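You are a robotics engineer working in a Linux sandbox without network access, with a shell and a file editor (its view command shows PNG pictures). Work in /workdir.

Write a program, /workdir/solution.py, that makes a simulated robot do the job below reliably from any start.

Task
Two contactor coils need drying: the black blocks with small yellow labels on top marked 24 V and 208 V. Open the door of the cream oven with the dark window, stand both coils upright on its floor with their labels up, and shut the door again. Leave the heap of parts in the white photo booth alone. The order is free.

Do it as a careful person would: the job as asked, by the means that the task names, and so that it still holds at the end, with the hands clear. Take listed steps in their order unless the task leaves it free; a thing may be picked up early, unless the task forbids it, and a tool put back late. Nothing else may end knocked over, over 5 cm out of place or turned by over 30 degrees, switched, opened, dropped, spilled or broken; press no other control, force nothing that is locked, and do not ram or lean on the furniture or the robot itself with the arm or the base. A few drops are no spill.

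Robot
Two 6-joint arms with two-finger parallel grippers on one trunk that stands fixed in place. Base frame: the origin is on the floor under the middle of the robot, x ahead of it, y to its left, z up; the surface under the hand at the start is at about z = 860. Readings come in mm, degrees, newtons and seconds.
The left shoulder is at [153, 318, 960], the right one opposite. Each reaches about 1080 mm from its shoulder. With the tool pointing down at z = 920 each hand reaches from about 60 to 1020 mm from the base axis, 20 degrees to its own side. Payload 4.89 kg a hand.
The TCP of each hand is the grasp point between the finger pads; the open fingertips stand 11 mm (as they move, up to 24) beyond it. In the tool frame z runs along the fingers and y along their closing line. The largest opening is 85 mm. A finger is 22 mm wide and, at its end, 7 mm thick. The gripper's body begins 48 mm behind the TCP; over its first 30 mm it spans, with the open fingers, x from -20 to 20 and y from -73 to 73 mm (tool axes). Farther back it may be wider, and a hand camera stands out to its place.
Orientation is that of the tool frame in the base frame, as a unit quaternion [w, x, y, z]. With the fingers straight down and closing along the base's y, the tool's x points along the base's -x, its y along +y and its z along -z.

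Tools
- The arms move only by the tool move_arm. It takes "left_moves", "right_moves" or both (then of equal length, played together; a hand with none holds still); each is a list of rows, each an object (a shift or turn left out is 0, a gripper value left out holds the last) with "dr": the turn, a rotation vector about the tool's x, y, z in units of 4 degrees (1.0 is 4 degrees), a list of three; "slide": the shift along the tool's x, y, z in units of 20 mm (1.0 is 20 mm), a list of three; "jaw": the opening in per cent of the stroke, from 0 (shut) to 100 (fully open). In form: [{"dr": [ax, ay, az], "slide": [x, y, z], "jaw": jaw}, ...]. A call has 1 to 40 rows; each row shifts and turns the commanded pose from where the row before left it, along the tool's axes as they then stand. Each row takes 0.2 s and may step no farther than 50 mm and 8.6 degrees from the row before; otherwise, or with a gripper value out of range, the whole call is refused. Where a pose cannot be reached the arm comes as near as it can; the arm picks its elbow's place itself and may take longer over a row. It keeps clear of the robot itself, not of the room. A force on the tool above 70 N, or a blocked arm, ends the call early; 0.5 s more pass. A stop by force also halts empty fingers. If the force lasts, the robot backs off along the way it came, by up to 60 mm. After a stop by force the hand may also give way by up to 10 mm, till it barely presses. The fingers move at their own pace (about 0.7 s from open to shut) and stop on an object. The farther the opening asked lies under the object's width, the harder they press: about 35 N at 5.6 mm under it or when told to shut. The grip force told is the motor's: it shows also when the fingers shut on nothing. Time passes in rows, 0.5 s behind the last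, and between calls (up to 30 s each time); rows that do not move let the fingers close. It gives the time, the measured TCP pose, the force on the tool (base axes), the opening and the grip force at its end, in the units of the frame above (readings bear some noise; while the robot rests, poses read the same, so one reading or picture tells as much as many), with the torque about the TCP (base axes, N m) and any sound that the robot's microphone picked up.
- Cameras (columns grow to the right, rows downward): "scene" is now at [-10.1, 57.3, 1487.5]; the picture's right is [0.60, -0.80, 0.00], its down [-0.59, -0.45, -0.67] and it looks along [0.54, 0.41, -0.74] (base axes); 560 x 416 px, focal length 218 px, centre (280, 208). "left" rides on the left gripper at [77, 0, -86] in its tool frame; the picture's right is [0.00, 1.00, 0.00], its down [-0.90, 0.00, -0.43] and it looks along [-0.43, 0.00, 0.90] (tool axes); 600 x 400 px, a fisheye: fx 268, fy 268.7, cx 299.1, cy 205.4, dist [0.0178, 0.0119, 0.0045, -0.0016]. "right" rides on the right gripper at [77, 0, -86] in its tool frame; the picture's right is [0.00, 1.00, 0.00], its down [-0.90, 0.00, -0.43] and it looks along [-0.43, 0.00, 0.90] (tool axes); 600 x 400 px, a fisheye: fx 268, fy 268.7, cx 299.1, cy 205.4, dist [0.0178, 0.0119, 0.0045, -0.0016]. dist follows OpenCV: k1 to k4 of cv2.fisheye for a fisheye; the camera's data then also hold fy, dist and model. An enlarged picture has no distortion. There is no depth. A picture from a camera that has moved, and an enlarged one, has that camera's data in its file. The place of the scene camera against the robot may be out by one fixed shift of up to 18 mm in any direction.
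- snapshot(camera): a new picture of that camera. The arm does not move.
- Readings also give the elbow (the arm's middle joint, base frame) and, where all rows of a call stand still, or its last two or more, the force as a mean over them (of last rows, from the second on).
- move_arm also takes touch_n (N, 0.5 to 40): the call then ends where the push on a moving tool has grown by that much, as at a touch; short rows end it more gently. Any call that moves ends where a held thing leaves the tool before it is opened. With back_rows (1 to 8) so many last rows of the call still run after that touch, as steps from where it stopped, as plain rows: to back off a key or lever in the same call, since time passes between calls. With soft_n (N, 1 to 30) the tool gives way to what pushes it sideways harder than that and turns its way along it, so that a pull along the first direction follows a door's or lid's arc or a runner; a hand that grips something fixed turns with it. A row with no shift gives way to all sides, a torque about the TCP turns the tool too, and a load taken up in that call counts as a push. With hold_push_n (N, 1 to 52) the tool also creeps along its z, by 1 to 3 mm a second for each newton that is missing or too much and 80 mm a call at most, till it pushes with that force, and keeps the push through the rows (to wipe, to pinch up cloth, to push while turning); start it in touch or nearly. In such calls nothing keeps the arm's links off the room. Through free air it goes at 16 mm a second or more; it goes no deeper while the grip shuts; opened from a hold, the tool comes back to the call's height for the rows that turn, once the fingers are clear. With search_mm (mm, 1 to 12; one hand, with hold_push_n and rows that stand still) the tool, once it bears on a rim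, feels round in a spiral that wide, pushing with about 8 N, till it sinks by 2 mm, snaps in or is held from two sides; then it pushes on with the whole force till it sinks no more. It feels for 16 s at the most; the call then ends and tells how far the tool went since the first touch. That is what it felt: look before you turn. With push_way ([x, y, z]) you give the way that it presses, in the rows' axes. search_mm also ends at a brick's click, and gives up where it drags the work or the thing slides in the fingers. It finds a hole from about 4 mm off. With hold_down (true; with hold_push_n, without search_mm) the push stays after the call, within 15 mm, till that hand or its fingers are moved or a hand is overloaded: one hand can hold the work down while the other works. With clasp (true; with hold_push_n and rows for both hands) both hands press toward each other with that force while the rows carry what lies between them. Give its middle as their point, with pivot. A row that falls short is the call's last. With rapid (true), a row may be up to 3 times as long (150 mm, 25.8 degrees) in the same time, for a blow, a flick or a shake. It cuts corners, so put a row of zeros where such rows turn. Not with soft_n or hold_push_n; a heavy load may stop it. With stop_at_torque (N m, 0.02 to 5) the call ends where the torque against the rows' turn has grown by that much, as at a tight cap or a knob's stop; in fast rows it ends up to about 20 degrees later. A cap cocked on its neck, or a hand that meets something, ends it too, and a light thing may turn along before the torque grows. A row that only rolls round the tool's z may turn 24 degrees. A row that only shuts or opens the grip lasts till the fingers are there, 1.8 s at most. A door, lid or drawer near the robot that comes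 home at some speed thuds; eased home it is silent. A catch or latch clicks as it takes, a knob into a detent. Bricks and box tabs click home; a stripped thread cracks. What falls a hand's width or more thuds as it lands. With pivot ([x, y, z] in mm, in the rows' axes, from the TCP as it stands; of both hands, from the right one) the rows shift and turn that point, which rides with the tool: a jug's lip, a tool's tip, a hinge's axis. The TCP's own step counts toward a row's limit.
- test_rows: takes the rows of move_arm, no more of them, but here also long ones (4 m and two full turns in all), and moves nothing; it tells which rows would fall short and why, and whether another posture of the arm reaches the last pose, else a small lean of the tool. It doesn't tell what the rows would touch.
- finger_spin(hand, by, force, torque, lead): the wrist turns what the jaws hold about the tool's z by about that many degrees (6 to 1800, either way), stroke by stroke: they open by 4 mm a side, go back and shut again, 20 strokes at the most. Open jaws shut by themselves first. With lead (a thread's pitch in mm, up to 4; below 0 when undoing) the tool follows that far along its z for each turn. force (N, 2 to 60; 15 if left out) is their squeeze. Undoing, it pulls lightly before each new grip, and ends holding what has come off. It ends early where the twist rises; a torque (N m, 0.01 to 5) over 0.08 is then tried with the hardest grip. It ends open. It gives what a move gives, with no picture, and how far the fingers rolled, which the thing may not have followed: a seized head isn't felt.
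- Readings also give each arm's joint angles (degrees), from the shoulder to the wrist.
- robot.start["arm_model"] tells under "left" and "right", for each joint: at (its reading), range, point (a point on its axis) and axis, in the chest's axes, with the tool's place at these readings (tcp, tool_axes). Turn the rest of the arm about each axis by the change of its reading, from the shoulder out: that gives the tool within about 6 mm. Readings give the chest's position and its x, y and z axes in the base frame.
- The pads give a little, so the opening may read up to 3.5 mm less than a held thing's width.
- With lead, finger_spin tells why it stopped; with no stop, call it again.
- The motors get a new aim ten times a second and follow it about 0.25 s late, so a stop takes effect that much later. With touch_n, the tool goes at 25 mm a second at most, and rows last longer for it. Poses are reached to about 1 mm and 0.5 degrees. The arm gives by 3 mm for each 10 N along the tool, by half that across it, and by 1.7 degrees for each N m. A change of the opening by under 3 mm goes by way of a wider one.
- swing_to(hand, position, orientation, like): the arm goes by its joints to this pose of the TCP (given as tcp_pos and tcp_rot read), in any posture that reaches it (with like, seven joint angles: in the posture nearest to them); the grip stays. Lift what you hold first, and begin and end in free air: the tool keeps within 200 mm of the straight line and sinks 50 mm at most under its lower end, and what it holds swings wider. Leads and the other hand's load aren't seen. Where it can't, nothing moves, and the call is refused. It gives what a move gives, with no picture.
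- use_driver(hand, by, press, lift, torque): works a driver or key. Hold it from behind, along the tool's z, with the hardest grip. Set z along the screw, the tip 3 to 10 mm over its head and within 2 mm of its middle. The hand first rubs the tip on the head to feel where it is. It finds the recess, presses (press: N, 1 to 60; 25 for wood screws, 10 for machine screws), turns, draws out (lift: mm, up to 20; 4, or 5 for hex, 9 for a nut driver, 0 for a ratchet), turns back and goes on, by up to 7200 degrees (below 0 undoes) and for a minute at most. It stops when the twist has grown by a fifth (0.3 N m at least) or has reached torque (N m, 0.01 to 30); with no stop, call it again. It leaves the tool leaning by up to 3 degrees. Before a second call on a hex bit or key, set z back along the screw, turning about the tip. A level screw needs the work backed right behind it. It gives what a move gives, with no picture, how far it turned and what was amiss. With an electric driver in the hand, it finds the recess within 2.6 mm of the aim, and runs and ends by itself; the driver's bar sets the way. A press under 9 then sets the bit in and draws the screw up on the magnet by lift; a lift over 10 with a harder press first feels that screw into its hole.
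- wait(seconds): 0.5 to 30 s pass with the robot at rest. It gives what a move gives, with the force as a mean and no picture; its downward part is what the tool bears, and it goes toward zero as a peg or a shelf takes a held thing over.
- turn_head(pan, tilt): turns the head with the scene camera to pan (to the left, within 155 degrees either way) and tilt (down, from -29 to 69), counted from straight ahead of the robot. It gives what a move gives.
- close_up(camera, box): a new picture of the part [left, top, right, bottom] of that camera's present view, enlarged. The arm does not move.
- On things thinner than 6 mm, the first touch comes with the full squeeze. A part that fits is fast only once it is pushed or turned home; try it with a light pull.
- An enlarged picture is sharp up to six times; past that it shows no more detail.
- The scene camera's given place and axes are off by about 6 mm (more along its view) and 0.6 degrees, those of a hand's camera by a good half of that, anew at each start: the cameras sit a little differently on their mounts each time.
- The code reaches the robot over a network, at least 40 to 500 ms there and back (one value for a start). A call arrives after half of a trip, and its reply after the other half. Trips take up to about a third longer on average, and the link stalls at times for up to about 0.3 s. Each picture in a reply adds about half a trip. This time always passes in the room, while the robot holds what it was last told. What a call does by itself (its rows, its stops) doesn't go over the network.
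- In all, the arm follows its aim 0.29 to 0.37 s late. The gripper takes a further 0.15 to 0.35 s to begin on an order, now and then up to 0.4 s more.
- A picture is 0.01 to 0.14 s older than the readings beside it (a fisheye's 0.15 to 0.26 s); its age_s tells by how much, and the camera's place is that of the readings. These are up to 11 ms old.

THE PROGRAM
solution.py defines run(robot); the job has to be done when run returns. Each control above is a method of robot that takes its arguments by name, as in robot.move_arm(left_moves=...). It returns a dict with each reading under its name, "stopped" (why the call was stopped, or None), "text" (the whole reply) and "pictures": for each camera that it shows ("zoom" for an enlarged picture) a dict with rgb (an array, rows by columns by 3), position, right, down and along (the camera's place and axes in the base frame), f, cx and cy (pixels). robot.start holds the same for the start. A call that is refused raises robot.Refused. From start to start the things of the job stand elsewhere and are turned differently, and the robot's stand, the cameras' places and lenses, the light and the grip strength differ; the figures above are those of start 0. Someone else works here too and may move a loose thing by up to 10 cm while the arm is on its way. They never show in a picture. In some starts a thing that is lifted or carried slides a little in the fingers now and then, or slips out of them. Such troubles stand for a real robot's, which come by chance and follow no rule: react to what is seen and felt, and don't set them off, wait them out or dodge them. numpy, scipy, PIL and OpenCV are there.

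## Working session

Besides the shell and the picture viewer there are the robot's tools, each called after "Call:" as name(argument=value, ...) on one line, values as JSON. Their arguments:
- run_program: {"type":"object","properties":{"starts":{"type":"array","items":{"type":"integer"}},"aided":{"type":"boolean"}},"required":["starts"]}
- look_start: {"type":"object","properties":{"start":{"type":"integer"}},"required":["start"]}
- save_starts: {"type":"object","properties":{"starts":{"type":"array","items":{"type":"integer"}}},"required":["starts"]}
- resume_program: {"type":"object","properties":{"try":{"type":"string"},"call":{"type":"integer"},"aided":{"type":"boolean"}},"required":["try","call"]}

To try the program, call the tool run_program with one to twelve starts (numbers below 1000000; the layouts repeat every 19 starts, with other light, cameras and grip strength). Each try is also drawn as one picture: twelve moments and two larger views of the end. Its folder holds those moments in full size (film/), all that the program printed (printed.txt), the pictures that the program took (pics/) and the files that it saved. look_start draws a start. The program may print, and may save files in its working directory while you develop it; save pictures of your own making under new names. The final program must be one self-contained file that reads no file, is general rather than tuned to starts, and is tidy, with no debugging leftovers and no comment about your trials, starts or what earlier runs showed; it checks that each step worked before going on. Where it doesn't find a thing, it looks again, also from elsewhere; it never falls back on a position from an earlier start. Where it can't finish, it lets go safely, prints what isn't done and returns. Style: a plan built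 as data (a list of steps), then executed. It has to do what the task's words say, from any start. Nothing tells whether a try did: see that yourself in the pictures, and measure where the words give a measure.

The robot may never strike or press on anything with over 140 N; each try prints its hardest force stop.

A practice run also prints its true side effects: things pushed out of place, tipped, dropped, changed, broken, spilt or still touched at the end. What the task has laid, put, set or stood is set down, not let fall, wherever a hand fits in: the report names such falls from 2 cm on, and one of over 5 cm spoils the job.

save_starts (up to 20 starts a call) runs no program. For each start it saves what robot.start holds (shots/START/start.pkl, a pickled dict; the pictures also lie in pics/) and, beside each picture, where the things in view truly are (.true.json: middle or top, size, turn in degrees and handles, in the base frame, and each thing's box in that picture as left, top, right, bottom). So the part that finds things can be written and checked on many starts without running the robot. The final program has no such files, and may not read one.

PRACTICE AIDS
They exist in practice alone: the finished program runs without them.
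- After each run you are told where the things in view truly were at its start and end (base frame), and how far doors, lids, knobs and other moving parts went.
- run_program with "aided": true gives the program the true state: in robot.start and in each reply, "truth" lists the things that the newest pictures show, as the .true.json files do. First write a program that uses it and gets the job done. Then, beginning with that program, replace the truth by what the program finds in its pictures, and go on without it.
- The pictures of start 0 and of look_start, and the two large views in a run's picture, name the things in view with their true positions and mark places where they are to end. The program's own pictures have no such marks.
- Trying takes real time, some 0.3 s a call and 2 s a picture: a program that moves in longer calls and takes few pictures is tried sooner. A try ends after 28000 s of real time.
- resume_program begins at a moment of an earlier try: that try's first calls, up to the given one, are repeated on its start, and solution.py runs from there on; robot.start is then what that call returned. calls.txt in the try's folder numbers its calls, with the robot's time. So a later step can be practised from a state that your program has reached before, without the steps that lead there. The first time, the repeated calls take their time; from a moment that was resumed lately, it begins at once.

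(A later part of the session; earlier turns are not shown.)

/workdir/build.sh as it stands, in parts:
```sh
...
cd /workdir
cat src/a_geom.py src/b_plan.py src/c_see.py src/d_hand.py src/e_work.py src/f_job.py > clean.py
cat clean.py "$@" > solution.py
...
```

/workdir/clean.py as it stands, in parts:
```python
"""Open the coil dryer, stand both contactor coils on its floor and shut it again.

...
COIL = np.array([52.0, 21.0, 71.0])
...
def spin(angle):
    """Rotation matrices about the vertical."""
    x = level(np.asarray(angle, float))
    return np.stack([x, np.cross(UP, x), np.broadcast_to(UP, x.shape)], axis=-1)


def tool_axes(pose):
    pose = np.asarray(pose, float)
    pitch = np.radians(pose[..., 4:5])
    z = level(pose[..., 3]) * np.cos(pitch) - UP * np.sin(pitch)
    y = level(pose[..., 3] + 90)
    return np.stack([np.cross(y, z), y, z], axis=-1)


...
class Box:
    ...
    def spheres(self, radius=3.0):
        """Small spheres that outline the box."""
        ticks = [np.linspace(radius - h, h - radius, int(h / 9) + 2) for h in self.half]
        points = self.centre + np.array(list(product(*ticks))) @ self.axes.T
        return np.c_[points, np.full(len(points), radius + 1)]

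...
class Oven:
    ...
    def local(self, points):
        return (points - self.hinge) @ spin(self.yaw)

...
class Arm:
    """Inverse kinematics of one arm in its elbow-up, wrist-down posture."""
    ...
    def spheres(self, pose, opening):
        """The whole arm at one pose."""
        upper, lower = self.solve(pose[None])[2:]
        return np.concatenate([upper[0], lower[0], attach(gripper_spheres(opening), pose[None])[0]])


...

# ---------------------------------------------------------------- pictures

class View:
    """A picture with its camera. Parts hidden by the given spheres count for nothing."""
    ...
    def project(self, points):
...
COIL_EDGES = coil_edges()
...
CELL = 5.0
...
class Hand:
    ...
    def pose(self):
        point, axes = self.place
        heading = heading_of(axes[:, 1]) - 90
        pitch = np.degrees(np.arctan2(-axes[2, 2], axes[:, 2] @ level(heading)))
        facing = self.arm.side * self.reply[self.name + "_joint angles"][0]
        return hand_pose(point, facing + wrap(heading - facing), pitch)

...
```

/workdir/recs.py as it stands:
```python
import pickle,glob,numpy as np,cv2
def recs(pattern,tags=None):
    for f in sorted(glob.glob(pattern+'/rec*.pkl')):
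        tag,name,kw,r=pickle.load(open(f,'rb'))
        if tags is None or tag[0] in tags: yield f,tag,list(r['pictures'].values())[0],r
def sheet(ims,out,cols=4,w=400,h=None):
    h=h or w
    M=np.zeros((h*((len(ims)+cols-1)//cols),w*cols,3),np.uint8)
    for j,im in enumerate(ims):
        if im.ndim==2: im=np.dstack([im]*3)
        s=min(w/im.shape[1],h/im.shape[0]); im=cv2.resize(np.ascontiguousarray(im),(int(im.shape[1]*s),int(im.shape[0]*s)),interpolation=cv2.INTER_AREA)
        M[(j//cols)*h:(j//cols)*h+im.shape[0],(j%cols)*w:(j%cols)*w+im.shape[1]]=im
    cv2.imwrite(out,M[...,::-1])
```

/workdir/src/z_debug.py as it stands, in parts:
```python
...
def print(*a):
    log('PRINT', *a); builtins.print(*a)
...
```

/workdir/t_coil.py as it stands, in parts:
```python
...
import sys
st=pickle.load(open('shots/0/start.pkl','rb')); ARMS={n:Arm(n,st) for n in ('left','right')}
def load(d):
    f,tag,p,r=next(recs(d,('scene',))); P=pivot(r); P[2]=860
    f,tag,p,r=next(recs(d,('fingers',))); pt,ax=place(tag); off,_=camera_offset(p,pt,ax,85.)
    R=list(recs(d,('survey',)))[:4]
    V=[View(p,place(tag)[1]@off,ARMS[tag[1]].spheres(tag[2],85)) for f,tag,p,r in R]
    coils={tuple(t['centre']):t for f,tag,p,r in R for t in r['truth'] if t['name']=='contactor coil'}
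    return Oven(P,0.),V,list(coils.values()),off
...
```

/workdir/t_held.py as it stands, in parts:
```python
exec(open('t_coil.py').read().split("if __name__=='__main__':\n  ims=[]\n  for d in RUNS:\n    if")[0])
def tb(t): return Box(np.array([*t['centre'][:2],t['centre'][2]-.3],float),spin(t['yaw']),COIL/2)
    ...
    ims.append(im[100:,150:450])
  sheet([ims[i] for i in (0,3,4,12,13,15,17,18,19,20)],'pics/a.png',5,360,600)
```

```bash
cd /workdir && wc -l src/*.py; cut -c1-210 runs/009_start2/log.txt | head -75; echo; cut -c1-210 runs/009_start6/log.txt | head -50
```

```text
  257 src/a_geom.py
  132 src/b_plan.py
  341 src/c_see.py
  106 src/d_hand.py
  181 src/e_work.py
  305 src/f_job.py
   64 src/z_debug.py
 1386 total
   4    9.7 spot_oven [Oven([872.5 415. ] 0.0), 0.80]
   6   13.7 camera_offset [[-0.8  2.2  1.8], 0.74]
   8   18.2 fit_oven [Oven([880. 409.] -0.2), 0.83]
   8   18.2 table_edges [-494.00, 42.00]
  16   35.8 any [Box([-263.4 -296.2   35.5] yaw 60 tilt 0 ERR [ 2.3  1.9 -0.5] -1 tt 0), 0.78] lab 0.26
  16   35.8 any [Box([-365.9  -62.5   35.5] yaw -41 tilt 0 ERR [ 3.8  2.1 -0.5] -1 tt 0), 0.78] lab 0.48
  16   35.8 door_hold [15, 45]
  20   53.7 arc 5.0 F 4 w 9.6
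  21   62.0 arc 105.8 F 4 w 9.6
  25   68.9 fit_door [107.30, 0.38]
  37   97.0 any [Box([-264.  -296.9   35.5] yaw 60 tilt 0 ERR [ 1.7  1.3 -0.5] -1 tt 0), 0.78] lab 0.29
  37   97.0 any [Box([-365.9  -62.5   35.5] yaw -41 tilt 0 ERR [ 3.9  2.1 -0.5] -1 tt 0), 0.79] lab 0.50
  37   97.0 plan_stowing None
  37   97.0 plan_stowing Grasp([508.7 352.6 905.  -41.2  31. ])
  39  110.2 fit_coil [Box([-367.1  -64.8   35.5] yaw -40 tilt 0 ERR [ 2.6 -0.2 -0.5] 0 tt 0), 0.56] moved [-1.2 -2.2  0. ]
  39  110.2 plan_stowing Grasp([507.3 350.2 905.  -39.7  31. ])
  41  115.9 fit_coil [Box([-368.6  -64.8   35.5] yaw -40 tilt 0 ERR [ 1.1 -0.2 -0.5] 0 tt 0), 0.89] moved [-1.5  0.   0. ]
  44  124.7 insertion 10.7 (array([ 56.1, -75.4,  85. ]), array([29.8, 31. ]), np.float64(11.0))
  stop 45 128.3 stopped in row 14 (left hand): the held thing left the tool; the commanded pose is now the measured one F [-0.4, -0.3, 0.8]
PRINT stand the first coil in the oven: the coil slipped out of the fingers
  58  155.2 any [Box([-264.  -296.9   35.5] yaw 60 tilt 0 ERR [ 1.7  1.3 -0.5] -1 tt 0), 0.78] lab 0.27
  58  155.2 any [Box([-290.8  -75.    35.5] yaw -32 tilt 0 ERR [ 3.8  2.3 -0.5] -2 tt 0), 0.80] lab 0.48
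  58  155.2 plan_stowing None
  58  155.2 plan_stowing Grasp([583.  338.9 905.  -31.9  31. ])
  60  164.8 fit_coil [Box([-290.1  -77.5   35.5] yaw -30 tilt 0 ERR [ 4.6 -0.2 -0.5] -0 tt 0), 0.54] moved [ 0.8 -2.5  0. ]
PRINT stand the first coil in the oven: the coil is no longer where it was
  72  190.8 any [Box([-263.4 -296.2   35.5] yaw 60 tilt 0 ERR [ 2.3  1.9 -0.5] -1 tt 0), 0.78] lab 0.27
  72  190.8 any [Box([-291.5  -74.3   35.5] yaw -30 tilt 0 ERR [ 3.2  2.9 -0.5] 0 tt 0), 0.82] lab 0.49
  72  190.8 plan_stowing None
  72  190.8 plan_stowing Grasp([582.3 339.4 905.  -30.   31. ])
  74  199.7 fit_coil [Box([-289.7  -77.6   35.5] yaw -30 tilt 0 ERR [ 5.  -0.3 -0.5] 0 tt 0), 0.55] moved [ 1.8 -3.2  0. ]
  74  199.7 plan_stowing Grasp([584.  336.1 905.  -30.   31. ])
  76  204.4 fit_coil [Box([-293.4  -76.9   35.5] yaw -30 tilt 0 ERR [ 1.2  0.4 -0.5] 0 tt 0), 0.92] moved [-3.8  0.8  0. ]
  79  212.4 insertion 10.7 (array([ 56.1, -75.4,  85. ]), array([29.8, 31. ]), np.float64(11.0))
  stop 80 217.7 stopped in row 22 (left hand): the held thing left the tool; the commanded pose is now the measured one F [0.1, -0.1, 0.2]
PRINT stand the first coil in the oven: the coil slipped out of the fingers
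  93  244.3 any [Box([-263.4 -296.9   35.5] yaw 60 tilt 0 ERR [ 2.3  1.3 -0.5] -1 tt 0), 0.77] lab 0.28
  93  244.3 any [Box([ -89.  -111.8   35.5] yaw 11 tilt 0 ERR [ 2.5  0.6 -0.5] -1 tt 0), 0.80] lab 0.50
  93  244.3 any [Box([ -88.8 -112.    35.5] yaw 11 tilt 0 ERR [ 2.7  0.4 -0.5] -1 tt 0), 0.80] lab 0.50
  93  244.3 plan_stowing None
  93  244.3 plan_stowing None
  95  255.4 fit_coil [Box([ -90.3 -113.    35.5] yaw 12 tilt 0 ERR [ 1.2 -0.6 -0.5] 0 tt 0), 0.73] moved [-1.5 -1.   0. ]
PRINT stand the first coil in the oven: no way to move the coil to a better place
 107  281.7 any [Box([-264.  -296.9   35.5] yaw 60 tilt 0 ERR [ 1.7  1.3 -0.5] -1 tt 0), 0.78] lab 0.28
 107  281.7 any [Box([ -89.  -111.8   35.5] yaw 11 tilt 0 ERR [ 2.5  0.6 -0.5] -1 tt 0), 0.79] lab 0.49
 107  281.7 plan_stowing Grasp([783.8 296.2 905.   11.2  31. ])
 109  291.6 fit_coil [Box([ -90.  -113.1   35.5] yaw 12 tilt 0 ERR [ 1.5 -0.7 -0.5] 0 tt 0), 0.74] moved [-1.  -1.2  0. ]
 109  291.6 plan_stowing Grasp([782.8 294.9 905.   12.   31. ])
 111  295.7 fit_coil [Box([ -91.3 -112.6   35.5] yaw 12 tilt 0 ERR [ 0.2 -0.2 -0.5] 0 tt 0), 0.95] moved [-1.2  0.5  0. ]
 114  303.7 insertion 10.7 (array([ 56.1, -75.4,  85. ]), array([29.8, 31. ]), np.float64(11.0))
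 116  306.1 held Box([ -27.7 -122.7   87.7] yaw 30 tilt 7 ERR [0.8 1.4 1.7] -0 tt 0) 0.81 before Box([ -28.5 -123.9   86.3] yaw 30 tilt 0 ERR [-0.   0.2  0.3] -0 tt 0)
 116  306.1 insertion 9.6 (array([ 55.3, -70.6,  86.7]), array([29.8, 31. ]), np.float64(11.0))
  stop 119 316.3 stopped in row 12 (left hand): the force on the tool changed by as much as was asked; the commanded pose now l F [0.9, 0.1, 0.5]
 122  322.1 set_down Box([ 62.2 -66.4  75.5] yaw 30 tilt 0 ERR [ 1.   1.3 -0.5] -0 tt 0)
 126  327.9 any [Box([ 65.3 -65.9  75.5] yaw 30 tilt 0 ERR [ 4.   1.8 -0.5] 0 tt 0), 0.61] lab 0.56
 126  327.9 any [Box([ 27.  -52.6  66. ] yaw 88 tilt 90 ERR [-34.3  15.3 -10. ] 58 tt 0), 0.46] lab 0.00
 130  338.6 any [Box([ 64.2 -65.9  75.5] yaw 30 tilt 0 ERR [ 2.9  1.8 -0.5] 0 tt 0), 0.64] lab 0.56
 130  338.6 any [Box([ 26.6 -52.9  66. ] yaw 88 tilt 90 ERR [-34.6  14.9 -10. ] 58 tt 0), 0.46] lab 0.00
 138  360.9 any [Box([-263.4 -296.9   35.5] yaw 60 tilt 0 ERR [ 2.3  1.3 -0.5] -1 tt 0), 0.80] lab 0.28
 138  360.9 plan_stowing None
PRINT stand the second coil in the oven: no way to move the coil to a better place
 142  373.7 any [Box([ 64.5 -65.9  75.5] yaw 30 tilt 0 ERR [ 3.2  1.8 -0.5] 0 tt 0), 0.63] lab 0.57
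 142  373.7 any [Box([ 27.  -52.9  66. ] yaw 88 tilt 90 ERR [-34.3  14.9 -10. ] 58 tt 0), 0.46] lab 0.00
 150  395.7 any [Box([-263.4 -296.9   35.5] yaw 60 tilt 0 ERR [ 2.3  1.3 -0.5] -1 tt 0), 0.79] lab 0.27
 150  395.7 plan_stowing None
PRINT stand the second coil in the oven: no way to move the coil to a better place
 154  407.9 any [Box([ 64.5 -65.9  75.5] yaw 30 tilt 0 ERR [ 3.2  1.8 -0.5] 0 tt 0), 0.61] lab 0.56
 154  407.9 any [Box([ 26.6 -52.9  66. ] yaw 87 tilt 90 ERR [-34.6  14.9 -10. ] 57 tt 0), 0.46] lab 0.00
 162  430.4 any [Box([-264.  -296.9   35.5] yaw 60 tilt 0 ERR [ 1.7  1.3 -0.5] -1 tt 0), 0.80] lab 0.28
 162  430.4 plan_stowing None
PRINT stand the second coil in the oven: no way to move the coil to a better place
 166  444.0 any [Box([ 64.9 -65.9  75.5] yaw 30 tilt 0 ERR [ 3.6  1.8 -0.5] 0 tt 0), 0.60] lab 0.56
 166  444.0 any [Box([ 26.6 -52.6  66. ] yaw 88 tilt 90 ERR [-34.6  15.3 -10. ] 58 tt 0), 0.46] lab 0.00
 174  467.4 any [Box([-263.4 -296.9   35.5] yaw 60 tilt 0 ERR [ 2.3  1.3 -0.5] -1 tt 0), 0.78] lab 0.27
 174  467.4 plan_stowing None

   4   10.7 spot_oven [Oven([980.5 411. ] 0.0), 0.87]
   6   15.2 camera_offset [[-0.5 -1.2 -0.2], 0.76]
   8   19.4 fit_oven [Oven([979.2 408.5] -0.1), 0.83]
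   8   19.4 table_edges [-497.00, 42.00]
  16   35.0 any [Box([-318.3   -3.1   35.5] yaw 79 tilt 0 ERR [ 2.   0.1 -0.5] 1 tt 0), 0.81] lab 0.25
  16   35.0 any [Box([-232.  -216.9   35.5] yaw -77 tilt 0 ERR [ 1.8 -0.9 -0.5] -1 tt 0), 0.84] lab 0.46
  16   35.0 door_hold [15, 45]
  20   51.9 arc 4.8 F 4 w 9.7
  21   60.1 arc 106.3 F 4 w 9.2
  25   66.9 fit_door [107.00, 0.36]
  37   92.4 any [Box([-318.3   -3.7   35.5] yaw 77 tilt 0 ERR [ 2.  -0.5 -0.5] -1 tt 0), 0.81] lab 0.25
  37   92.4 any [Box([-232.  -216.9   35.5] yaw -77 tilt 0 ERR [ 1.8 -0.9 -0.5] -1 tt 0), 0.84] lab 0.45
  37   92.4 plan_stowing Grasp([745.2 198.8 905.  -76.9  31. ])
  39  103.1 fit_coil [Box([-232.2 -215.6   35.5] yaw -75 tilt 0 ERR [ 1.5  0.4 -0.5] 1 tt 0), 0.57] moved [-0.2  1.2  0. ]
  39  103.1 plan_stowing Grasp([744.8 200.  905.  -75.4  31. ])
  41  109.1 fit_coil [Box([-232.5 -217.4   35.5] yaw -75 tilt 0 ERR [ 1.3 -1.4 -0.5] 1 tt 0), 0.93] moved [-0.2 -1.8  0. ]
  44  116.6 insertion 10.7 (array([ 56.1, -75.4,  85. ]), array([29.9, 31. ]), np.float64(11.0))
  46  124.2 held Box([ -30.  -123.7   85.5] yaw 30 tilt 1 ERR [ 0.9  0.9 -0.5] 1 tt 1) 0.73 before Box([ -29.6 -123.6   86.6] yaw 30 tilt 0 ERR [1.4 1.  0.6] 1 tt 1)
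  46  124.2 insertion 9.1 (array([ 56.5, -75.3,  86.6]), array([29.9, 31. ]), np.float64(11.0))
  stop 49 133.8 stopped in row 12 (left hand): the force on the tool changed by as much as was asked; the commanded pose now l F [-0.7, 1.0, 1.4]
  52  139.1 set_down Box([ 62.4 -71.8  75.5] yaw 30 tilt 0 ERR [ 1.5  1.6 -0.5] 1 tt 0)
PRINT stand the first coil in the oven: the coil does not stand in the oven
  68  169.3 any [Box([-264.5  -68.2   10.5] yaw 73 tilt 90 ERR [ 1.6 -1.1  0.5] 0 tt 90), 0.90] lab 0.00
  72  179.7 fit_coil [Box([-265.5  -67.2   10.5] yaw 73 tilt 90 ERR [ 0.6 -0.1  0.5] 0 tt 90), 0.78] moved [-1.  1.  0.]
  82  198.1 any [Box([-263.9  -68.2   10.5] yaw 73 tilt 90 ERR [ 2.2 -1.1  0.5] 0 tt 90), 0.78] lab 0.01
  82  198.1 any [Box([ -25.1 -511.8   26. ] yaw 6 tilt 90), 0.43] lab 0.00
  82  198.1 any [Box([ -25.1 -511.9   26. ] yaw 6 tilt 90), 0.43] lab 0.00
  86  210.0 fit_coil [Box([-265.4  -67.2   10.5] yaw 73 tilt 90 ERR [ 0.7 -0.1  0.5] 0 tt 90), 0.79] moved [-1.5  1.   0. ]
PRINT stand the first coil in the oven: a coil is not to be seen
  98  234.9 any [Box([-264.5  -68.2   10.5] yaw 73 tilt 90 ERR [ 1.6 -1.1  0.5] 0 tt 90), 0.90] lab 0.00
 102  247.1 fit_coil [Box([-265.5  -67.2   10.5] yaw 73 tilt 90 ERR [ 0.6 -0.1  0.5] 0 tt 90), 0.79] moved [-1.  1.  0.]
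 112  265.4 any [Box([-263.9  -67.5   10.5] yaw 73 tilt 90 ERR [ 2.2 -0.5  0.5] 0 tt 90), 0.79] lab 0.00
 112  265.4 any [Box([ -24.5 -511.2   26. ] yaw 7 tilt 90), 0.43] lab 0.00
 112  265.4 any [Box([ -24.5 -511.3   26. ] yaw 7 tilt 90), 0.43] lab 0.00
 112  265.4 any [Box([ -48.9 -598.8   26. ] yaw -84 tilt 90), 0.42] lab 0.00
 116  278.2 fit_coil [Box([-264.9  -67.    10.5] yaw 73 tilt 90 ERR [1.2 0.  0.5] 0 tt 90), 0.80] moved [-1.   0.5  0. ]
PRINT stand the first coil in the oven: a coil is not to be seen
 128  302.9 any [Box([-265.1  -68.2   10.5] yaw 73 tilt 90 ERR [ 1.  -1.1  0.5] 0 tt 90), 0.90] lab 0.00
 132  312.3 fit_coil [Box([-265.1  -67.2   10.5] yaw 73 tilt 90 ERR [ 1.  -0.1  0.5] 0 tt 90), 0.79] moved [0. 1. 0.]
 142  330.6 any [Box([-263.9  -68.2   10.5] yaw 73 tilt 90 ERR [ 2.2 -1.1  0.5] 0 tt 90), 0.78] lab 0.00
 142  330.6 any [Box([ -25.1 -511.8   26. ] yaw 6 tilt 90), 0.43] lab 0.00
 142  330.6 any [Box([ -25.1 -511.9   26. ] yaw 6 tilt 90), 0.43] lab 0.00
 142  330.6 any [Box([ -50.8 -593.1   26. ] yaw 96 tilt 90), 0.43] lab 0.00
 146  344.6 fit_coil [Box([-265.4  -67.2   10.5] yaw 73 tilt 90 ERR [ 0.7 -0.1  0.5] 0 tt 90), 0.80] moved [-1.5  1.   0. ]
PRINT stand the first coil in the oven: a coil is not to be seen
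 158  369.4 any [Box([-264.5  -68.2   10.5] yaw 73 tilt 90 ERR [ 1.6 -1.1  0.5] 0 tt 90), 0.90] lab 0.00
 162  382.5 fit_coil [Box([-265.   -66.7   10.5] yaw 73 tilt 90 ERR [1.1 0.4 0.5] 0 tt 90), 0.79] moved [-0.5  1.5  0. ]
 172  401.0 any [Box([-263.9  -68.2   10.5] yaw 73 tilt 90 ERR [ 2.2 -1.1  0.5] 0 tt 90), 0.78] lab 0.00
 172  401.0 any [Box([ -23.9 -511.8   26. ] yaw 6 tilt 90), 0.43] lab 0.00
 172  401.0 any [Box([ -23.9 -511.9   26. ] yaw 6 tilt 90), 0.43] lab 0.00
```

```bash
cd /workdir && cat > rv.py <<'E'
import time,json,sys,glob,pickle
exec(open('clean.py').read())
from recs import sheet
np.set_printoptions(precision=1,suppress=True,linewidth=170)
_st=pickle.load(open('shots/0/start.pkl','rb')); ARMS={n:Arm(n,_st) for n in ('left','right')}
class R:
    def __init__(s,f):
        tag,s.name,s.kw,s.r=pickle.load(open(f,'rb')); s.n=int(f[-7:-4]); s.f=f
        s.who,s.hand,s.pose,s.width,s.off,s.idle,ov,s.grid,ld=tag
        s.oven=Oven(**ov) if ov else None; s.load=Box(**ld) if ld else None; s.pic=list(s.r['pictures'].values())[0]
        s.coils=[t for t in s.r.get('truth',[]) if t['name']=='contactor coil']
    def view(s):
        other='left' if s.hand=='right' else 'right'
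        return View(s.pic,tool_axes(s.pose)@s.off,np.concatenate([ARMS[s.hand].spheres(s.pose,min(s.width,85)),ARMS[other].spheres(s.idle,85)]))
    def mkgrid(s):
        (x0,y0,_),(x1,y1,_)=s.grid
        return np.stack(np.meshgrid(np.arange(x0,x1+1,CELL),np.arange(y0,y1+1,CELL),[0.],indexing='ij'),-1)[:,:,0]
def rd(d,n): return R(f'{d}/rec{n:03d}.pkl')
def rs(d,who=None):
    for f in sorted(glob.glob(d+'/rec*.pkl')):
        r=R(f)
        if who is None or r.who in who: yield r
def tb(t): return Box(np.array(t['centre'],float)-[0,0,.4],spin(t['yaw']),COIL/2)
def gam(im,g=.7): return np.clip(255*(im/255.)**g,0,255).astype(np.uint8)
def outline(v,c,im,col=(255,0,0)):
    pts=c.centre+COIL_EDGES[:,:3]@c.axes.T; facing=((pts-v.position)@c.axes)*COIL_EDGES[:,6:9]; sil=(facing.min(1)<0)&(facing.max(1)>0)
    for p in v.project(pts[sil]): cv2.circle(im,tuple(np.rint(p).astype(int).clip(-999,999)),2,col,-1)
    return im
if __name__=='__main__':
    d=glob.glob('runs/'+sys.argv[1])[-1]; ims=[]
    for n in sys.argv[2:]:
        r=rd(d,int(n)); im=gam(r.pic['rgb'],.8); cv2.putText(im,f'{n} {r.who}',(5,25),0,.9,(255,0,0),2); ims.append(im)
        print(n,r.who,r.oven.local(r.pose[:3]),r.pose[3:],[(r.oven.local(np.array(t['centre'])).round().tolist(),t['yaw'],t['tilt']) for t in r.coils])
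    sheet(ims,'pics/a.png',min(4,len(ims)),400)
E
python rv.py 009_start6 37 39 41 46 54 56 70 72
```

```text
37 survey [ -93.5 -178.8  304.9] [-30.3  76.8] [([-234.0, -216.0, 36.0], -76.0, 0), ([-320.0, -3.0, 36.0], 78.0, 0)]
39 inspect [-207.2 -217.7  206.6] [-0.1 84.6] [([-234.0, -216.0, 36.0], -76.0, 0), ([-320.0, -3.0, 36.0], 78.0, 0)]
41 pick [-250.1 -146.    83.6] [-75.2  30.9] [([-234.0, -216.0, 36.0], -76.0, 0), ([-320.0, -3.0, 36.0], 78.0, 0)]
46 see_load [ -35.6 -127.    96.1] [29.8 31. ] [([-31.0, -125.0, 86.0], 29.0, 1), ([-266.0, -67.0, 10.0], 73.0, 90)]
54 see_chamber [-100.9 -164.8  239.9] [-0.4 39.1] [([61.0, -73.0, 76.0], 29.0, 0), ([-266.0, -67.0, 10.0], 73.0, 90)]
56 see_chamber [-98.5 -70.5 246. ] [ 0.  12.8] [([61.0, -73.0, 76.0], 29.0, 0), ([-266.0, -67.0, 10.0], 73.0, 90)]
70 find_label [-124.1  -78.6  161.5] [ 30.1 101.2] [([61.0, -73.0, 76.0], 29.0, 0), ([-266.0, -67.0, 10.0], 73.0, 90)]
72 find_label [-296.4  -27.7  205.7] [-0.  69.7] [([61.0, -73.0, 76.0], 29.0, 0), ([-266.0, -67.0, 10.0], 73.0, 90)]
```

View /workdir/pics/a.png

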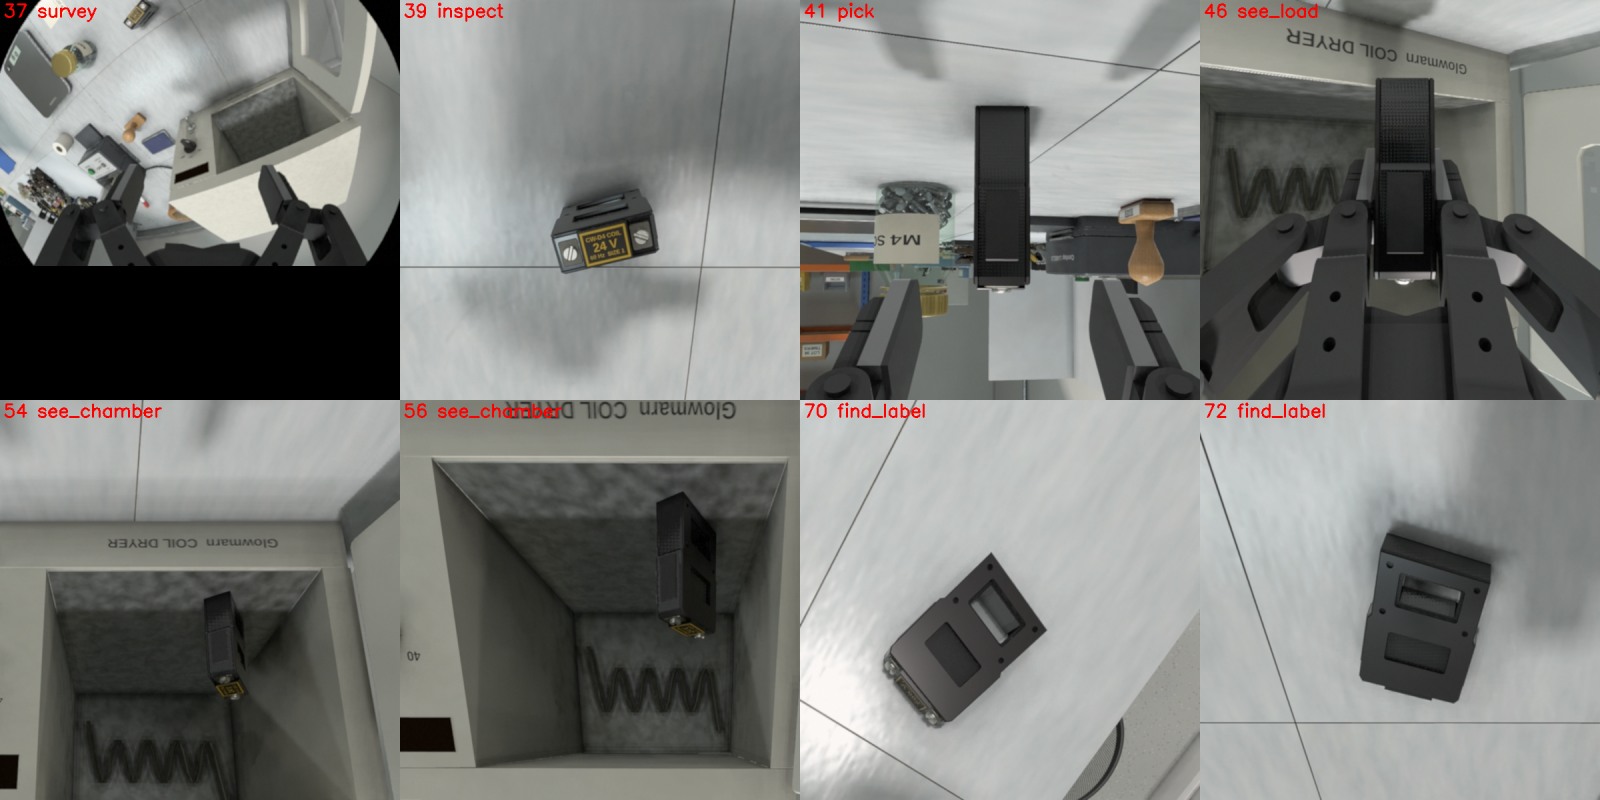

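```bash
cd /workdir && ls && cat build.sh && wc -l src/*.py && cat src/a_geom.py src/b_plan.py
```

```text
build.sh
clean.py
exp0.py
head.py
mont.py
pics
recs.py
runs
rv.py
shots
solution.py
src
src_old
start0
summ.py
t_coil.py
t_crop.py
t_edge.py
t_feas.py
t_held.py
t_mask.py
t_misc.py
t_model.py
t_oven.py
t_replay.py
t_see.py
t_side.py
t_slots.py
tri.py
#!/bin/sh
cd /workdir
cat src/a_geom.py src/b_plan.py src/c_see.py src/d_hand.py src/e_work.py src/f_job.py > clean.py
cat clean.py "$@" > solution.py
python -m pyflakes clean.py 2>/dev/null; python -c "import solution" && wc -l solution.py
  257 src/a_geom.py
  132 src/b_plan.py
  341 src/c_see.py
  106 src/d_hand.py
  181 src/e_work.py
  305 src/f_job.py
   64 src/z_debug.py
 1386 total
"""Open the coil dryer, stand both contactor coils on its floor and shut it again.

Lengths are in mm and angles in degrees. A hand pose is [x, y, z, heading, pitch]: the
fingers point along the heading, pitched below the level, and close along a level line.
"""
from dataclasses import dataclass
from functools import partial
from itertools import product

import cv2
import numpy as np
from scipy import ndimage
from scipy.sparse.csgraph import dijkstra
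from scipy.spatial.transform import Rotation

TABLE = 860.0
UP = np.array([0.0, 0.0, 1.0])
STROKE = 85.0
COIL = np.array([52.0, 21.0, 71.0])
CORNERS = np.array(list(product((-1.0, 1.0), repeat=3)))

# The oven in its own frame: origin under the hinge, x into the chamber, y to the left.
OVEN_FRONT, OVEN_FLOOR = 12.0, 40.0
OVEN_WALLS = [((12, -300, 0), (242, 0, 40)), ((12, -300, 210), (242, 0, 234)),
              ((12, -300, 0), (242, -214, 234)), ((12, -16, 0), (242, 0, 234)),
              ((225, -300, 0), (242, 0, 234))]
OVEN_CONTROLS = ((-14, -278, 40), (12, -240, 146))
OVEN_VENT = ((175, -130, 232), (210, -95, 256))
DOOR_LEAF = ((-7, -218, 35), (10, 0, 222))
DOOR_HANDLE = ((-44, -204, 74), (-7, -192, 184))
HANDLE_BAR = np.array([-38.0, -198.0, 128.0])
DOOR_WIDE = 106.0


class Trouble(Exception):
    """A step did not come out as it should."""


# ---------------------------------------------------------------- geometry

def wrap(angle, period=360.0):
    return (angle + period / 2) % period - period / 2


def length(v):
    return np.sqrt(np.sum(v * v, axis=-1))


def unit(v):
    return v / np.maximum(length(v), 1e-9)[..., None]


def level(heading):
    a = np.radians(heading)
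    return np.stack([np.cos(a), np.sin(a), np.zeros_like(a)], axis=-1)


def heading_of(direction):
    return np.degrees(np.arctan2(direction[1], direction[0]))


def spin(angle):
    """Rotation matrices about the vertical."""
    x = level(np.asarray(angle, float))
    return np.stack([x, np.cross(UP, x), np.broadcast_to(UP, x.shape)], axis=-1)


def tool_axes(pose):
    pose = np.asarray(pose, float)
    pitch = np.radians(pose[..., 4:5])
    z = level(pose[..., 3]) * np.cos(pitch) - UP * np.sin(pitch)
    y = level(pose[..., 3] + 90)
    return np.stack([np.cross(y, z), y, z], axis=-1)


def hand_pose(point, heading, pitch):
    return np.array([*point, heading, pitch], float)


def shifted(pose, by):
    return pose + np.array([*by, 0.0, 0.0])


def backed(pose, distance):
    return shifted(pose, -distance * tool_axes(pose)[:, 2])


def span(a, b):
    """Roughly how far any part of the hand travels between two poses."""
    return length((b - a) * [1, 1, 1, 4, 4])


def trace(poses, step=8.0):
    """Closely spaced poses along the straight legs between the given ones."""
    legs = [np.linspace(a, b, int(span(a, b) / step) + 2) for a, b in zip(poses, poses[1:])]
    return np.concatenate(legs) if legs else np.array(poses)


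def beads(a, b, radius, count):
    """A row of spheres (x, y, z, r) from a to b."""
    t = np.linspace(0, 1, count)[:, None]
    centres = np.asarray(a, float)[..., None, :] * (1 - t) + np.asarray(b, float)[..., None, :] * t
    return np.concatenate([centres, np.full(centres.shape[:-1] + (1,), float(radius))], axis=-1)


@dataclass
class Box:
    centre: np.ndarray
    axes: np.ndarray
    half: np.ndarray

    def distance(self, points):
        beyond = np.abs((points - self.centre) @ self.axes) - self.half
        return length(np.maximum(beyond, 0)) + np.minimum(beyond.max(axis=-1), 0)

    def corners(self):
        return self.centre + (CORNERS * self.half) @ self.axes.T

    @property
    def bottom(self):
        return self.corners()[:, 2].min()

    @property
    def tilt(self):
        return np.degrees(np.arccos(np.clip(self.axes[2, 2], -1, 1)))

    def spheres(self, radius=3.0):
        """Small spheres that outline the box."""
        ticks = [np.linspace(radius - h, h - radius, int(h / 9) + 2) for h in self.half]
        points = self.centre + np.array(list(product(*ticks))) @ self.axes.T
        return np.c_[points, np.full(len(points), radius + 1)]

    def seen_from(self, pose):
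        """The box in the tool's frame."""
        axes = tool_axes(pose)
        return Box((self.centre - pose[:3]) @ axes, axes.T @ self.axes, self.half)

    def carried_to(self, pose):
        """A box given in the tool's frame, in the base frame."""
        axes = tool_axes(pose)
        return Box(pose[:3] + axes @ self.centre, axes @ self.axes, self.half)


@dataclass
class Oven:
    hinge: np.ndarray
    yaw: float
    door: float = 0.0

    def point(self, local, swing=0.0):
        return self.hinge + np.asarray(local, float) @ spin(self.yaw - swing).T

    def local(self, points):
        return (points - self.hinge) @ spin(self.yaw)

    def box(self, bounds, swing=0.0):
        low, high = np.array(bounds, float)
        return Box(self.point((low + high) / 2, swing), spin(self.yaw - swing), (high - low) / 2)

    def body(self):
        return [self.box(b) for b in OVEN_WALLS + [OVEN_CONTROLS, OVEN_VENT]]

    def leaf(self):
        return [self.box(DOOR_LEAF, self.door), self.box(DOOR_HANDLE, self.door)]

    def door_would_hit(self, thing):
        points = thing.spheres()[:, :3]
        return any(self.box(DOOR_LEAF, swing).distance(points).min() < 12 for swing in np.arange(0, DOOR_WIDE, 4))

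    def holds(self, coil):
        """Whether the coil stands upright on the floor, well behind the door."""
        return coil.tilt < 10 and coil.bottom > TABLE + OVEN_FLOOR / 2 and self.local(coil.corners())[:, 0].min() > 23


# ---------------------------------------------------------------- the robot's shape

def gripper_spheres(opening):
    """The gripper with its camera, in the tool's frame."""
    half = opening / 2
    knuckle = -77.5 + np.sqrt(57.5 ** 2 - (half - 5.7) ** 2)
    elbow = np.array([55 + 0.17 * half, -63.5 - 0.56 * half])
    parts = [beads((0, 0, -103), (0, 0, -140), 39, 3), beads((0, -24, -86), (0, 24, -86), 22, 3),
             beads((-44, 0, -104), (-44, 0, -140), 19, 4), beads((80, 0, -103), (45, 0, -118), 17, 3)]
    for s in (-1, 1):
        for x in (-6, 6):
            parts.append(beads((x, s * (half + 5), knuckle + 39.5), (x, s * (half + 7), knuckle + 9), 6, 4))
        for x in (-10, 10):
            parts.append(beads((x, s * (half + 8), knuckle - 3), (x, s * 13, -66), 9, 4))
        parts.append(beads((0, s * (half + 21), knuckle - 7), (0, s * (elbow[0] - 4), elbow[1]), 13, 4))
    return np.concatenate(parts)


class Arm:
    """Inverse kinematics of one arm in its elbow-up, wrist-down posture."""

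    def __init__(self, name, start):
        model = start["arm_model"][name]
        used = [0, 1, 3, 4, 5, 6]
        base, shoulder, elbow, fore, wrist1, flange = np.array(model["point"])[used]
        across = np.array(model["axis"][1])
        self.name = name
        self.base = base + start["chest position"]
        self.offsets = np.array([shoulder - base, elbow - shoulder, wrist1 - fore]) @ across
        self.side = np.sign(self.offsets[0])
        self.upper = length(elbow - shoulder - self.offsets[1] * across)
        self.fore = length(fore - elbow)
        self.wrist = abs((flange - wrist1) @ model["axis"][5])
        self.hand = abs((model["tcp"] - wrist1) @ model["axis"][6])
        self.limits = np.array(model["range"])[used] + [6, -6]
        self.limits[2, 0], self.limits[4] = 20, (18, 162)

    def solve(self, poses):
        """Whether the poses are in reach, and the spheres of the upper and the lower arm."""
        axes = tool_axes(poses)
        x, z = axes[..., 0], axes[..., 2]
        wrist2 = poses[:, :3] - self.hand * z
        out = wrist2 - self.base
        lean = self.offsets.sum() / np.maximum(length(out[:, :2]), 1.0)
        heading = np.degrees(np.arctan2(out[:, 1], out[:, 0]) - np.arcsin(np.clip(lean, -1, 1)))
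        ahead, across = level(heading), level(heading + 90)
        link = unit(np.cross(z, across))
        wrist1 = wrist2 - self.wrist * link
        reach, rise = np.sum((wrist1 - self.base) * ahead, axis=1), wrist1[:, 2] - self.base[2]
        bend = (reach ** 2 + rise ** 2 - self.upper ** 2 - self.fore ** 2) / (2 * self.upper * self.fore)
        q3 = np.arccos(np.clip(bend, -1, 1))
        q2 = np.arctan2(reach, rise) - np.arctan2(self.fore * np.sin(q3), self.upper + self.fore * np.cos(q3))
        q4 = q2 + q3 + np.arctan2(link[:, 2], np.sum(link * ahead, axis=1))
        q5 = np.arccos(np.clip(self.side * np.sum(z * across, axis=1), -1, 1))
        q6 = np.arctan2(self.side * np.sum(np.cross(x, link) * z, axis=1), -np.sum(x * link, axis=1))
        joints = np.c_[self.side * heading, np.degrees(np.c_[q2, q3, q4, q5, q6])]
        fits = np.all((joints > self.limits[:, 0]) & (joints < self.limits[:, 1]), axis=1) & (np.abs(lean) < 0.75)

        base = np.broadcast_to(self.base, wrist1.shape)
        shoulder = base + self.offsets[0] * across
        elbow = shoulder + self.upper * (ahead * np.sin(q2)[:, None] + UP * np.cos(q2)[:, None])
        crook = elbow + self.offsets[1] * across
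        fore = wrist1 - self.offsets[2] * across
        upper = [beads(base, base - 140 * UP, 66, 3), beads(shoulder, elbow, 62, 8), beads(crook, crook, 62, 1)]
        lower = [beads(crook, fore, 44, 10), beads(fore - 22 * self.side * across, wrist1, 44, 5),
                 beads(wrist1 - 22 * link, wrist2, 44, 4), beads(wrist2 - 22 * z, wrist2 + 75 * z, 43, 4)]
        return fits, joints, np.concatenate(upper, axis=1), np.concatenate(lower, axis=1)

    def spheres(self, pose, opening):
        """The whole arm at one pose."""
        upper, lower = self.solve(pose[None])[2:]
        return np.concatenate([upper[0], lower[0], attach(gripper_spheres(opening), pose[None])[0]])


def attach(spheres, poses):
    centres = poses[:, None, :3] + spheres[:, :3] @ tool_axes(poses).transpose(0, 2, 1)
    return np.concatenate([centres, np.broadcast_to(spheres[:, 3:], centres.shape[:2] + (1,))], axis=-1)


def gap_between(a, b):
    """The least gap between two sets of spheres, for each pose."""
    a, b = a[..., :, None, :], b[..., None, :, :]
    return (length(a[..., :3] - b[..., :3]) - a[..., 3] - b[..., 3]).min(axis=(-2, -1))


# ---------------------------------------------------------------- planning

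TRUNK = Box(np.array([-100.0, 0.0, 1200.0]), np.eye(3), np.array([160.0, 130.0, 420.0]))
OUT_OF_REACH = -1000.0
HOVER = 7.0


@dataclass
class Room:
    """All that one arm has to keep clear of."""
    arm: Arm
    boxes: list
    other_arm: np.ndarray
    clutter: object = None

    def gaps(self, poses, opening, load=None, floor=TABLE):
        """The least gap to anything, for each pose. A load is a box in the tool's frame."""
        fits, _, upper, lower = self.arm.solve(poses)
        result = np.full(len(poses), OUT_OF_REACH)
        if not fits.any():
            return result
        poses, upper, lower = poses[fits], upper[fits], lower[fits]
        hand = attach(gripper_spheres(opening), poses)
        outline = np.concatenate([lower[:, 10::2], hand[:, :13:2], hand[:, 13::6]], axis=1)
        own = [gap_between(outline, upper) - 10, gap_between(outline, self.other_arm[::2]) - 45,
               gap_between(lower[:, :10:2], self.other_arm[::2]) - 45, gap_between(hand[:, :13], lower[:, :10]),
               (np.concatenate([lower, hand], axis=1) @ [0, 0, 1, -1]).min(axis=1) - TABLE]
        parts = [upper[:, 6:], lower, hand]
        if load is not None:
            parts.append(attach(load.spheres(), poses))
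            own.append((parts[-1] @ [0, 0, 1, -1]).min(axis=1) - floor)
        result[fits] = np.min(own + [self.gaps_of(np.concatenate(parts, axis=1)).min(axis=1)], axis=0)
        return result

    def gaps_of(self, spheres):
        centres = spheres[..., :3]
        gaps = [box.distance(centres) for box in self.boxes + [TRUNK]]
        if self.clutter is not None:
            gaps.append(self.clutter.distance(centres))
        return np.min(gaps, axis=0) - spheres[..., 3]

    def gap(self, poses, opening, load=None, floor=TABLE):
        return self.gaps(trace(poses), opening, load, floor).min()

    def route(self, start, goal, opening, load=None, margin=20.0):
        """Poses that lead from start to goal, or None. A load is carried low."""
        ends = self.gaps(np.array([start, goal]), opening, load)
        if ends[1] < 0:
            return None
        ends[0] = max(ends[0], -15.0) if ends[0] > OUT_OF_REACH else margin

        def free(poses):
            need = np.minimum(ends[0] - 2 + 0.1 * span(poses, start), ends[1] - 2 + 0.1 * span(poses, goal))
            return (self.gaps(poses, opening, load) >= np.minimum(need, margin)) | (span(poses, start) < 1)

        if free(trace([start, goal], 12)).all():
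            return [start, goal]
        rng = np.random.default_rng(0)
        for spread in (0.6, 1.3):
            nodes = start + rng.random((450, 1)) * (goal - start)
            nodes[:, :2] += rng.normal(0, 130 * spread, (450, 2))
            nodes[:, 2] += rng.random(450) ** 2 * 330 * spread
            nodes[:, 3] += rng.normal(0, 30 * spread, 450)
            if load is None:
                nodes[:, 4] += rng.random(450) * (90 - nodes[:, 4])
            raised = [shifted(end, h * UP) for end in (start, goal) for h in (25, 50, 90, 150, 230)]
            nodes = np.concatenate([raised, nodes])
            nodes = np.concatenate([[start, goal], nodes[free(nodes)][:160]])
            cost = span(nodes[:, None], nodes[None])
            if load is not None:
                height = np.maximum(nodes[:, 2] - max(start[2], goal[2]), 0)
                cost *= 1 + (height[:, None] + height[None]) / 80
            cost += 60
            checked = set()
            while len(checked) < 350:
                total, before = dijkstra(cost, indices=0, return_predecessors=True)
                if not np.isfinite(total[1]):
                    break
                chain = [1]
                while chain[0] != 0:
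                    chain.insert(0, before[chain[0]])
                for leg in zip(chain, chain[1:]):
                    if leg not in checked:
                        checked.add(leg)
                        if not free(trace(nodes[list(leg)], 12)).all():
                            cost[leg] = np.inf
                            break
                else:
                    return list(nodes[chain])
        return None


def handle_pose(oven, swing, slant, pitch):
    """The hand on the door's handle, its heading slanted against the door's normal."""
    return backed(hand_pose(oven.point(HANDLE_BAR, swing), oven.yaw - swing + slant, pitch), 4)


def resting_pose(load, point, heading, pitch):
    """The hand's pose at which its load stands on the given point."""
    box = load.carried_to(hand_pose(np.zeros(3), heading, pitch))
    return hand_pose(point - np.array([*box.centre[:2], box.bottom]), heading, pitch)


def upright_pitch(load):
    """The hand's pitch at which its load has the label up."""
    return np.degrees(np.arctan2(-load.axes[2, 2], -load.axes[0, 2]))


def way_out(pose, floor):
    """The hand's way from a grasp to where it is clear of the coil. Under the oven's roof it keeps low."""
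    if floor < TABLE + OVEN_FLOOR / 2:
        return [pose, backed(pose, 75)]
    return [pose, shifted(pose, 3 * UP - 30 * level(pose[3])), shifted(pose, 25 * UP - 95 * level(pose[3]))]


class Grasp:
    """The hand on a resting coil, the pads above the coil's middle and on the wider part of it."""

    def __init__(self, coil, heading, pitch):
        sin, cos = np.sin(np.radians(pitch)), np.cos(np.radians(pitch))
        top = coil.corners()[:, 2].max()
        height = max(top - (26 if pitch < 50 else 17), coil.bottom + 24 * sin + 11 * abs(cos) + 4)
        point = coil.centre + 10 * coil.axes[:, 2] - 8 * cos * level(heading)
        self.pose = hand_pose([*point[:2], height], heading, pitch)
        self.load = coil.seen_from(self.pose)
        self.width = COIL[np.argmax(np.abs(self.load.axes[1]))]
        on_table = coil.bottom < TABLE + OVEN_FLOOR / 2
        self.opening = min(self.width + (30 if on_table else 20), STROKE)
        self.way_in = way_out(self.pose, coil.bottom)[::-1]
        self.lifted = shifted(self.pose, (22 if on_table else HOVER) * UP)
```

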